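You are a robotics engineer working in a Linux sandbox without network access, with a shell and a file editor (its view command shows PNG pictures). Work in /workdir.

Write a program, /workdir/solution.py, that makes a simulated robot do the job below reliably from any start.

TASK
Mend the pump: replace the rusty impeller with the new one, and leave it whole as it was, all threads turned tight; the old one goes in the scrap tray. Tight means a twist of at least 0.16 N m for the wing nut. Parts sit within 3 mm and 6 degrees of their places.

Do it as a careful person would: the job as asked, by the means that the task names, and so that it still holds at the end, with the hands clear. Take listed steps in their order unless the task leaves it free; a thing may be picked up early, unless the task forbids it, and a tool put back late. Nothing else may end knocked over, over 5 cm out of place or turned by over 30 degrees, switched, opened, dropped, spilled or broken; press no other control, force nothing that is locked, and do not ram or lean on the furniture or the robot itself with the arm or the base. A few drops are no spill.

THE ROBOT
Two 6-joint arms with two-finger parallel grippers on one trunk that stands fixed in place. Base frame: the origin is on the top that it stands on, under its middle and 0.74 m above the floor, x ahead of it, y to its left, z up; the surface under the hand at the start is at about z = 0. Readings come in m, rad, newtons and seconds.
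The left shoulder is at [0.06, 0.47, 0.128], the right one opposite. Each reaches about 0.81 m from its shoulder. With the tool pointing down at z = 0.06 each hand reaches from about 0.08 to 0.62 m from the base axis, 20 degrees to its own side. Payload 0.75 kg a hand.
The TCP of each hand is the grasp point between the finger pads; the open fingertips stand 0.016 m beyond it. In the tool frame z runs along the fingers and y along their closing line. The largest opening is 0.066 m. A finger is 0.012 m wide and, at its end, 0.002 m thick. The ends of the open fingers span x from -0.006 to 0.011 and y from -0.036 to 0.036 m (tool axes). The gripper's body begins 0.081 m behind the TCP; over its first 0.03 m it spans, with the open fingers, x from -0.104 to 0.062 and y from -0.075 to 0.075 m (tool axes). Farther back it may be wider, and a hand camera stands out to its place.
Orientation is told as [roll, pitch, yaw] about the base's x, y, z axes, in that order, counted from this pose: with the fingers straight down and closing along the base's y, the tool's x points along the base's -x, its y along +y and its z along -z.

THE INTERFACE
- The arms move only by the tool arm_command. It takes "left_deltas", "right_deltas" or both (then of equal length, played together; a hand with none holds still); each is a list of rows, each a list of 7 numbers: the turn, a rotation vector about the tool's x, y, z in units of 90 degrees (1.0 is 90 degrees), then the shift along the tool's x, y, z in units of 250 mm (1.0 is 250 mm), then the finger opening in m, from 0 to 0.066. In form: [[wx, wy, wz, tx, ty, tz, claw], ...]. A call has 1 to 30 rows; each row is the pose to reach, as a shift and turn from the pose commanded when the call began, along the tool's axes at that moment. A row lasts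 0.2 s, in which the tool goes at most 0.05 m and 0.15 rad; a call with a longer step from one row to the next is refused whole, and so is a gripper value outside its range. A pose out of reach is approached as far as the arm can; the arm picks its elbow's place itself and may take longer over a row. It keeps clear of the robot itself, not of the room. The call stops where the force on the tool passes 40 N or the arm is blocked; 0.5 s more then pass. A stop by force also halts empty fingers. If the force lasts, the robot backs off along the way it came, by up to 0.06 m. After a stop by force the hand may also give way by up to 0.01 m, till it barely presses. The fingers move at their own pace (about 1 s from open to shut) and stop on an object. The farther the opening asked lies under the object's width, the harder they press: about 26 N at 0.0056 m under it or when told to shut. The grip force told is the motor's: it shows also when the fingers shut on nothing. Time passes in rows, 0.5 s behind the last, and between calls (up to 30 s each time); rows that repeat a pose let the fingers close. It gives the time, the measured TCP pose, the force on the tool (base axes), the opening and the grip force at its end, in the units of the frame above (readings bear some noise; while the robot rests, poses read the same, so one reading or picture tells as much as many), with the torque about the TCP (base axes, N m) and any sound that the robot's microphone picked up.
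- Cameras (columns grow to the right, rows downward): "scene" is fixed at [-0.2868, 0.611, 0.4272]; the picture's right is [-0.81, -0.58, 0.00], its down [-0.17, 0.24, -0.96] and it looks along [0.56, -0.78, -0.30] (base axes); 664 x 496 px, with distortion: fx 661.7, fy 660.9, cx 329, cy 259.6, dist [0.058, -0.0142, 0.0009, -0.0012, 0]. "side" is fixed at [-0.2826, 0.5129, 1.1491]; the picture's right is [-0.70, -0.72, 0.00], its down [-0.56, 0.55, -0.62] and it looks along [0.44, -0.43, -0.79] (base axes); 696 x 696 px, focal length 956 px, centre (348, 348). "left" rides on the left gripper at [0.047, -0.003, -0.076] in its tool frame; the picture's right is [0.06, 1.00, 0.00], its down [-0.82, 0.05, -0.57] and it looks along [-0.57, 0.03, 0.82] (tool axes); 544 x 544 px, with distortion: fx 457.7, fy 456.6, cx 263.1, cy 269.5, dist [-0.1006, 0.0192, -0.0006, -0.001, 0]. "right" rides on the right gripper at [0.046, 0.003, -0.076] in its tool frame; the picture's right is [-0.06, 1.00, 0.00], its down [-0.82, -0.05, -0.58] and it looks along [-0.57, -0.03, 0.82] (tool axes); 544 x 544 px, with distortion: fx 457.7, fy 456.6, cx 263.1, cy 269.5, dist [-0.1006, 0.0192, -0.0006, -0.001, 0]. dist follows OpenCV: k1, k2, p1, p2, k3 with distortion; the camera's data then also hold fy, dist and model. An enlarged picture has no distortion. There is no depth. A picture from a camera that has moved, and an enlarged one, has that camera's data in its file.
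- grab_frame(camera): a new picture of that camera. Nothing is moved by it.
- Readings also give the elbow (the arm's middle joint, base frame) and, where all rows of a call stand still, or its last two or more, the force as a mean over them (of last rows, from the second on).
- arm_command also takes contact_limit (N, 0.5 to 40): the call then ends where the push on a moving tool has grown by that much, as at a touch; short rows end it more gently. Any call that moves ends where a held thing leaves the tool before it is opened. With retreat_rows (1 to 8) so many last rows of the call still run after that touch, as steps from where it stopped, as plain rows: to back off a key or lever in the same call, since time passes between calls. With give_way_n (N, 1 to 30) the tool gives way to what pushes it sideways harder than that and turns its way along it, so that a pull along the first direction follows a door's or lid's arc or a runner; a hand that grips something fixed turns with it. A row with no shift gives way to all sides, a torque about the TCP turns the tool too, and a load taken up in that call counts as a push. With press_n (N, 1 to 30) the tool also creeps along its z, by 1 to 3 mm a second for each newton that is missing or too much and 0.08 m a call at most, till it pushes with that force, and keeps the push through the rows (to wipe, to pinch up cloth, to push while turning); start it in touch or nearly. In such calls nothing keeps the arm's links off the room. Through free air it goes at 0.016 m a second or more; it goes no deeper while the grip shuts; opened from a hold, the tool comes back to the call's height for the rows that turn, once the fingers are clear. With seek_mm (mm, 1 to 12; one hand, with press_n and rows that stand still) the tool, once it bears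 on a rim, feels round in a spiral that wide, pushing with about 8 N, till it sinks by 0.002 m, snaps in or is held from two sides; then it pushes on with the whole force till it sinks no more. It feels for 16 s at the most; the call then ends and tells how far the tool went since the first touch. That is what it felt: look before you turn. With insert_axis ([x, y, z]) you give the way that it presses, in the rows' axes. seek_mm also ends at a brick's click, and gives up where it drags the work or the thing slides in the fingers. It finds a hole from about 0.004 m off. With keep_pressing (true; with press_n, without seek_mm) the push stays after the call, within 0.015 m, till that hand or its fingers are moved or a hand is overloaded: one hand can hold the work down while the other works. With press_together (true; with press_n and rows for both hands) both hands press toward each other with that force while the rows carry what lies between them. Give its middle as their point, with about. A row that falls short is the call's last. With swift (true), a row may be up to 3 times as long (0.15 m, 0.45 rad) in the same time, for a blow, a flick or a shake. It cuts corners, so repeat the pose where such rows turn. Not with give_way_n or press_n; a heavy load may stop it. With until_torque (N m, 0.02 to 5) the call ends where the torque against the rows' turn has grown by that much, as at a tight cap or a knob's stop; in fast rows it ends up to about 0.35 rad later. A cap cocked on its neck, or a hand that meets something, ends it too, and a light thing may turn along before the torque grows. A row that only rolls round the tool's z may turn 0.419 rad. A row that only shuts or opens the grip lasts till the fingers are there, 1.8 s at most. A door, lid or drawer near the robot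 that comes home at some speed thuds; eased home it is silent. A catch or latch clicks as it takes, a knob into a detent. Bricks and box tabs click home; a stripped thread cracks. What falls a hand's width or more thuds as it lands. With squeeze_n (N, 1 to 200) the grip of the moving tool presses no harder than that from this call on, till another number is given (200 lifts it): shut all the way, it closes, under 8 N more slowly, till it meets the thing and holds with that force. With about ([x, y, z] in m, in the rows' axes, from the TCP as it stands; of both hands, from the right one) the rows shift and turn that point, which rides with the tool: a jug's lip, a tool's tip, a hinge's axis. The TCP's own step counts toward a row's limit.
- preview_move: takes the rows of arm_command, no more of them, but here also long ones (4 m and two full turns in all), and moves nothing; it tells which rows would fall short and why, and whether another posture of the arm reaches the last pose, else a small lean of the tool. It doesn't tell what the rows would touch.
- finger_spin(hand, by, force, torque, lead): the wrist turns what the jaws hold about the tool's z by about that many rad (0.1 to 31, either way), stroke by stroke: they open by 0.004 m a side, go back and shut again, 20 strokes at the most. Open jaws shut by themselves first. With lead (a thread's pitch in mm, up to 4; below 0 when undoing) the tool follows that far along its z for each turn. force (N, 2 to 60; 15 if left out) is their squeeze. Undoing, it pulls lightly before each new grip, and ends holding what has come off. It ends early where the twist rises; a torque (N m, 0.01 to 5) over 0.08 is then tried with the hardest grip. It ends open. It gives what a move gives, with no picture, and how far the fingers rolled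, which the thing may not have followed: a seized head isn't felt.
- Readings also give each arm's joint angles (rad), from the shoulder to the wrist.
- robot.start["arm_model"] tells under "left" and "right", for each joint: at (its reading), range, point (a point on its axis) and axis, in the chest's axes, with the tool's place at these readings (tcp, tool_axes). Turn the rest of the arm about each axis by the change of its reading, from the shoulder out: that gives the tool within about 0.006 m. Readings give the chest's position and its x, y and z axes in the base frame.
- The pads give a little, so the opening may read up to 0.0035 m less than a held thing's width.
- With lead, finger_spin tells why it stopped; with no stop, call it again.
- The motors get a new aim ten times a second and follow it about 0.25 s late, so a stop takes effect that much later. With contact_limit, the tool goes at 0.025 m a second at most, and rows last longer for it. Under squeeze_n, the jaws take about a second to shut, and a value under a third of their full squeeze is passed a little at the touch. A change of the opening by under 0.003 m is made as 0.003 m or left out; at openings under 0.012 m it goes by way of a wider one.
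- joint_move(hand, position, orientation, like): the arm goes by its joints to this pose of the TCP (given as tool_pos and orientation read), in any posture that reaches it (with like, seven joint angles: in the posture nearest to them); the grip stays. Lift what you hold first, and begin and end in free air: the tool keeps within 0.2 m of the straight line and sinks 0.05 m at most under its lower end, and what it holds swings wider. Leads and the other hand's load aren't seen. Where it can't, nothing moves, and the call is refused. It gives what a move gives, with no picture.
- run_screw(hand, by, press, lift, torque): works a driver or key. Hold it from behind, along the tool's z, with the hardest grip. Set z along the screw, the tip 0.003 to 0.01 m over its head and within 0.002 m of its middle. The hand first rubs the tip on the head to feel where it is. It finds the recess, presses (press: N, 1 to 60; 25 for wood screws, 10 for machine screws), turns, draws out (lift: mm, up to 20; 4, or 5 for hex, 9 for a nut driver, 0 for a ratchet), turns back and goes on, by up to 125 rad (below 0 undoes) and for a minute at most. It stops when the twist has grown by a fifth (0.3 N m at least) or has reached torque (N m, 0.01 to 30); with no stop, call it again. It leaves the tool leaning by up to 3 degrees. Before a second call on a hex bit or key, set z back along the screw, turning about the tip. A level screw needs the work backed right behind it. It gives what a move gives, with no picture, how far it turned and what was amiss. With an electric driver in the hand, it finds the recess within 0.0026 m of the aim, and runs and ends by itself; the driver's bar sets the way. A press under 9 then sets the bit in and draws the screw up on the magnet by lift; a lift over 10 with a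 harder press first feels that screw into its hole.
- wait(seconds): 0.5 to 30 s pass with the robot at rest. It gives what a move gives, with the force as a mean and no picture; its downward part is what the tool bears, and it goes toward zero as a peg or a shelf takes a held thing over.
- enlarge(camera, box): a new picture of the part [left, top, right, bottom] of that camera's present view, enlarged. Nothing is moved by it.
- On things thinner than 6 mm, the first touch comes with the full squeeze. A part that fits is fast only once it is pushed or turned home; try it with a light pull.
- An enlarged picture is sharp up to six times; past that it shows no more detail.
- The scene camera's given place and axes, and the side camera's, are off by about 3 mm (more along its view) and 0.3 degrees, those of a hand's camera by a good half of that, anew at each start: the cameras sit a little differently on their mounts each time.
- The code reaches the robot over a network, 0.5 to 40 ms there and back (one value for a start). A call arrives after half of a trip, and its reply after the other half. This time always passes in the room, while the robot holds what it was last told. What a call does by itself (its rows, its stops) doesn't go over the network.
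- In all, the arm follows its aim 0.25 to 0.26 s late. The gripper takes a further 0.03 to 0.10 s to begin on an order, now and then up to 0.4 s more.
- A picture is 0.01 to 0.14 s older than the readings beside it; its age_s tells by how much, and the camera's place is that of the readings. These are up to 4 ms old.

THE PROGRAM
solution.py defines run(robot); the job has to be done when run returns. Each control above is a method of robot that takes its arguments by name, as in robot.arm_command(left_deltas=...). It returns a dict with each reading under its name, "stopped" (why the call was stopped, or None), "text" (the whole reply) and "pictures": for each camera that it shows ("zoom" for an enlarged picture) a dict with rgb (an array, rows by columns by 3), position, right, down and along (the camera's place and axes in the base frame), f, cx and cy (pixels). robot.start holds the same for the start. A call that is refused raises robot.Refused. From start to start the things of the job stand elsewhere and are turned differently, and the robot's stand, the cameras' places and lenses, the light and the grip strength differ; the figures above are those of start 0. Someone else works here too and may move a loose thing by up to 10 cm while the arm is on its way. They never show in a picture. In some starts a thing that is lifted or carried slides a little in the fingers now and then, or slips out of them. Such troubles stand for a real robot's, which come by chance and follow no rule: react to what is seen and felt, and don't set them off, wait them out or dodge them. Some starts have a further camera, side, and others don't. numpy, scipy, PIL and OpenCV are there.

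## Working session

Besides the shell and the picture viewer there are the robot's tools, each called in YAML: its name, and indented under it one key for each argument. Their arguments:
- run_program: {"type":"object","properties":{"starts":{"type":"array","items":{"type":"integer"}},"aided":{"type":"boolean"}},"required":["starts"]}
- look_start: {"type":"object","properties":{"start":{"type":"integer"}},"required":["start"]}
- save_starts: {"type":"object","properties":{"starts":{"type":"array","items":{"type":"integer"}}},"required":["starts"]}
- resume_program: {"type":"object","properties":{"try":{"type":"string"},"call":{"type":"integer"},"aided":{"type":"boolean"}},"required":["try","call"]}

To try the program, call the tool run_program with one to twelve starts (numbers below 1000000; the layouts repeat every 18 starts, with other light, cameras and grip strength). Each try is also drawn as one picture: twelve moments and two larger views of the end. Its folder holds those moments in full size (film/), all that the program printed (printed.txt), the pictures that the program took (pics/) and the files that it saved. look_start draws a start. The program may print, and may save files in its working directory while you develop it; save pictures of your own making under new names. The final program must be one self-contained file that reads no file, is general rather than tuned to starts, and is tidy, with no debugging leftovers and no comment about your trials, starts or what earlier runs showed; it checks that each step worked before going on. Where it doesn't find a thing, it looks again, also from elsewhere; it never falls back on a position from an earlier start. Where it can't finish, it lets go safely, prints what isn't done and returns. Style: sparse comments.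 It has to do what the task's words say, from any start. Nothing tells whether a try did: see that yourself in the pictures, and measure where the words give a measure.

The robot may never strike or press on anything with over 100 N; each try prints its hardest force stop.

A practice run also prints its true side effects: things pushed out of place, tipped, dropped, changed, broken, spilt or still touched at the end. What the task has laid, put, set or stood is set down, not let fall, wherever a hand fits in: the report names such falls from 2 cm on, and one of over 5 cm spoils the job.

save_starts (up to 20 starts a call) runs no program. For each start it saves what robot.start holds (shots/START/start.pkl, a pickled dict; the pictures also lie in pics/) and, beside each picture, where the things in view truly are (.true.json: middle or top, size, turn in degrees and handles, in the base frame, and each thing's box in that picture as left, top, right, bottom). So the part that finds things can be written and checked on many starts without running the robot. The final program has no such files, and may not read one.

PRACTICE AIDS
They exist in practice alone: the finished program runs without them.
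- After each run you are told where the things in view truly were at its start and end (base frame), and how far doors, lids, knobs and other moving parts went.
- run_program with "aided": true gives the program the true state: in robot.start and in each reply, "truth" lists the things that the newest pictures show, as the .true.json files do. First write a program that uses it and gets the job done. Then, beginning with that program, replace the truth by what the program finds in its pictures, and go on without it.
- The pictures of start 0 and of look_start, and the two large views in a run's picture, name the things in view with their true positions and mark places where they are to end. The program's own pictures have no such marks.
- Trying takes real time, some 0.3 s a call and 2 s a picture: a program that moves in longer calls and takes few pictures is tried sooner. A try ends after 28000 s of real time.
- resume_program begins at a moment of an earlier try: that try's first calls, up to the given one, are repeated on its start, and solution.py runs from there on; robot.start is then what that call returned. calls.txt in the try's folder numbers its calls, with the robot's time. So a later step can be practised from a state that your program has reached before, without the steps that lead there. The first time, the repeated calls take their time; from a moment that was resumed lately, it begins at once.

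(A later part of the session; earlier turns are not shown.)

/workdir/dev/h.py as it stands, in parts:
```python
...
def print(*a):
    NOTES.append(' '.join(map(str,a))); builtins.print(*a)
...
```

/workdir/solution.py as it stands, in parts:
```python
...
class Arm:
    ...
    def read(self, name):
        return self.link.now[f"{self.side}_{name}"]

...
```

View /workdir/v/end071.png

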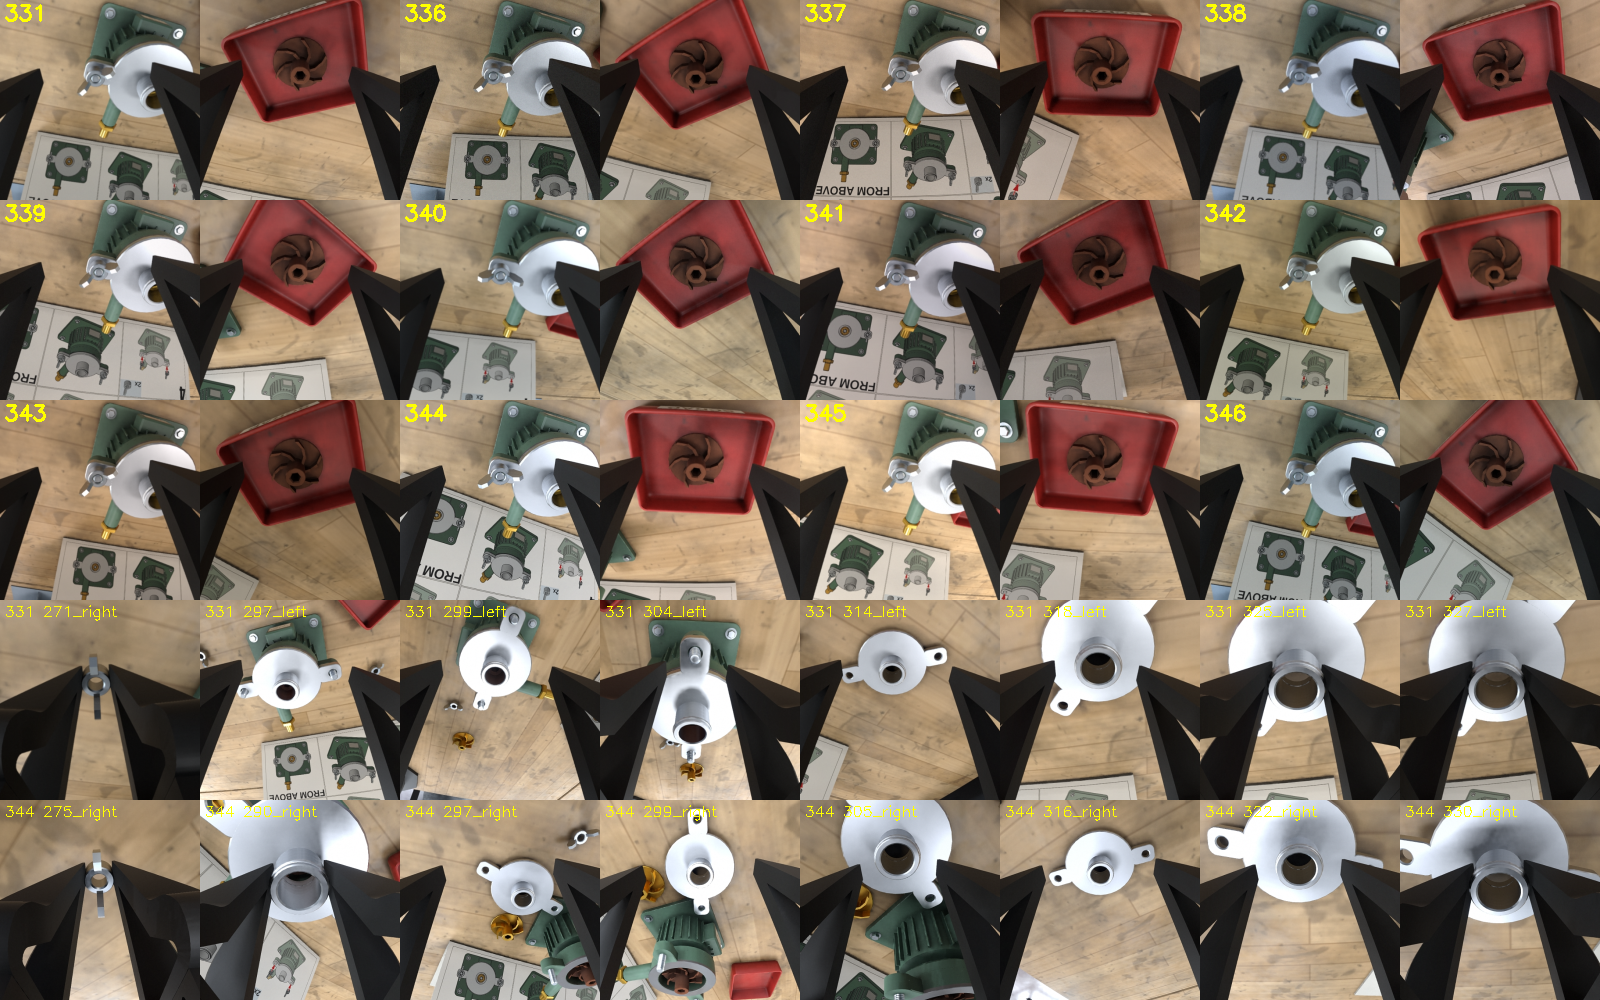

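```bash
cd /workdir && cmp solution.py dev/sol_070.py && echo identical && wc -l solution.py && python3 -c "import ast;ast.parse(open('solution.py').read());print('parses')" && grep -nE "open\(|pickle|truth|np\.load|imread|imwrite" solution.py | head
```

```text
identical
1813 solution.py
parses
722:    def learn(self, view, fit, truth):
723:        """Take in one more sighting of the pump, whose pose is truth, and estimate the arm's errors anew."""
727:        self.anchor = truth[:3, 3]
736:                miss = gap(truth, pump)
815:    def in_open(self, places, margin=0.01):
965:        places = TABLE[self.in_open(TABLE)][::5]
1067:        places = TABLE[self.in_open(TABLE)]
1107:        if part.model is NUT and not self.in_open(middle, 0.05):
```

View /workdir/v/end071.png

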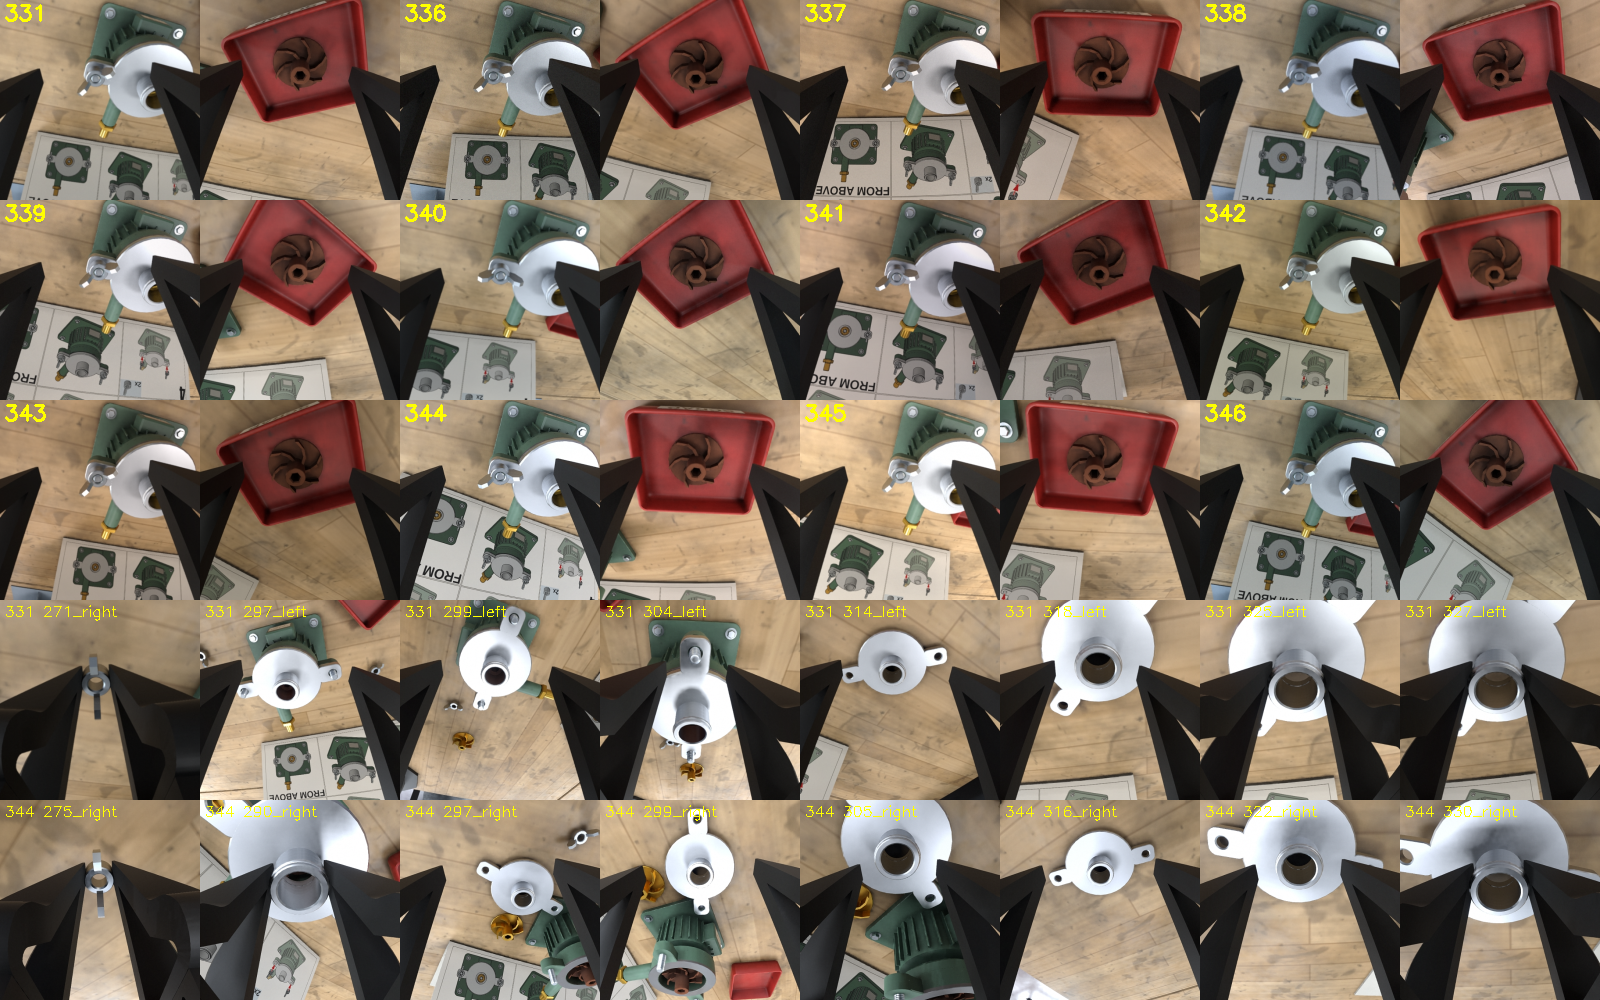

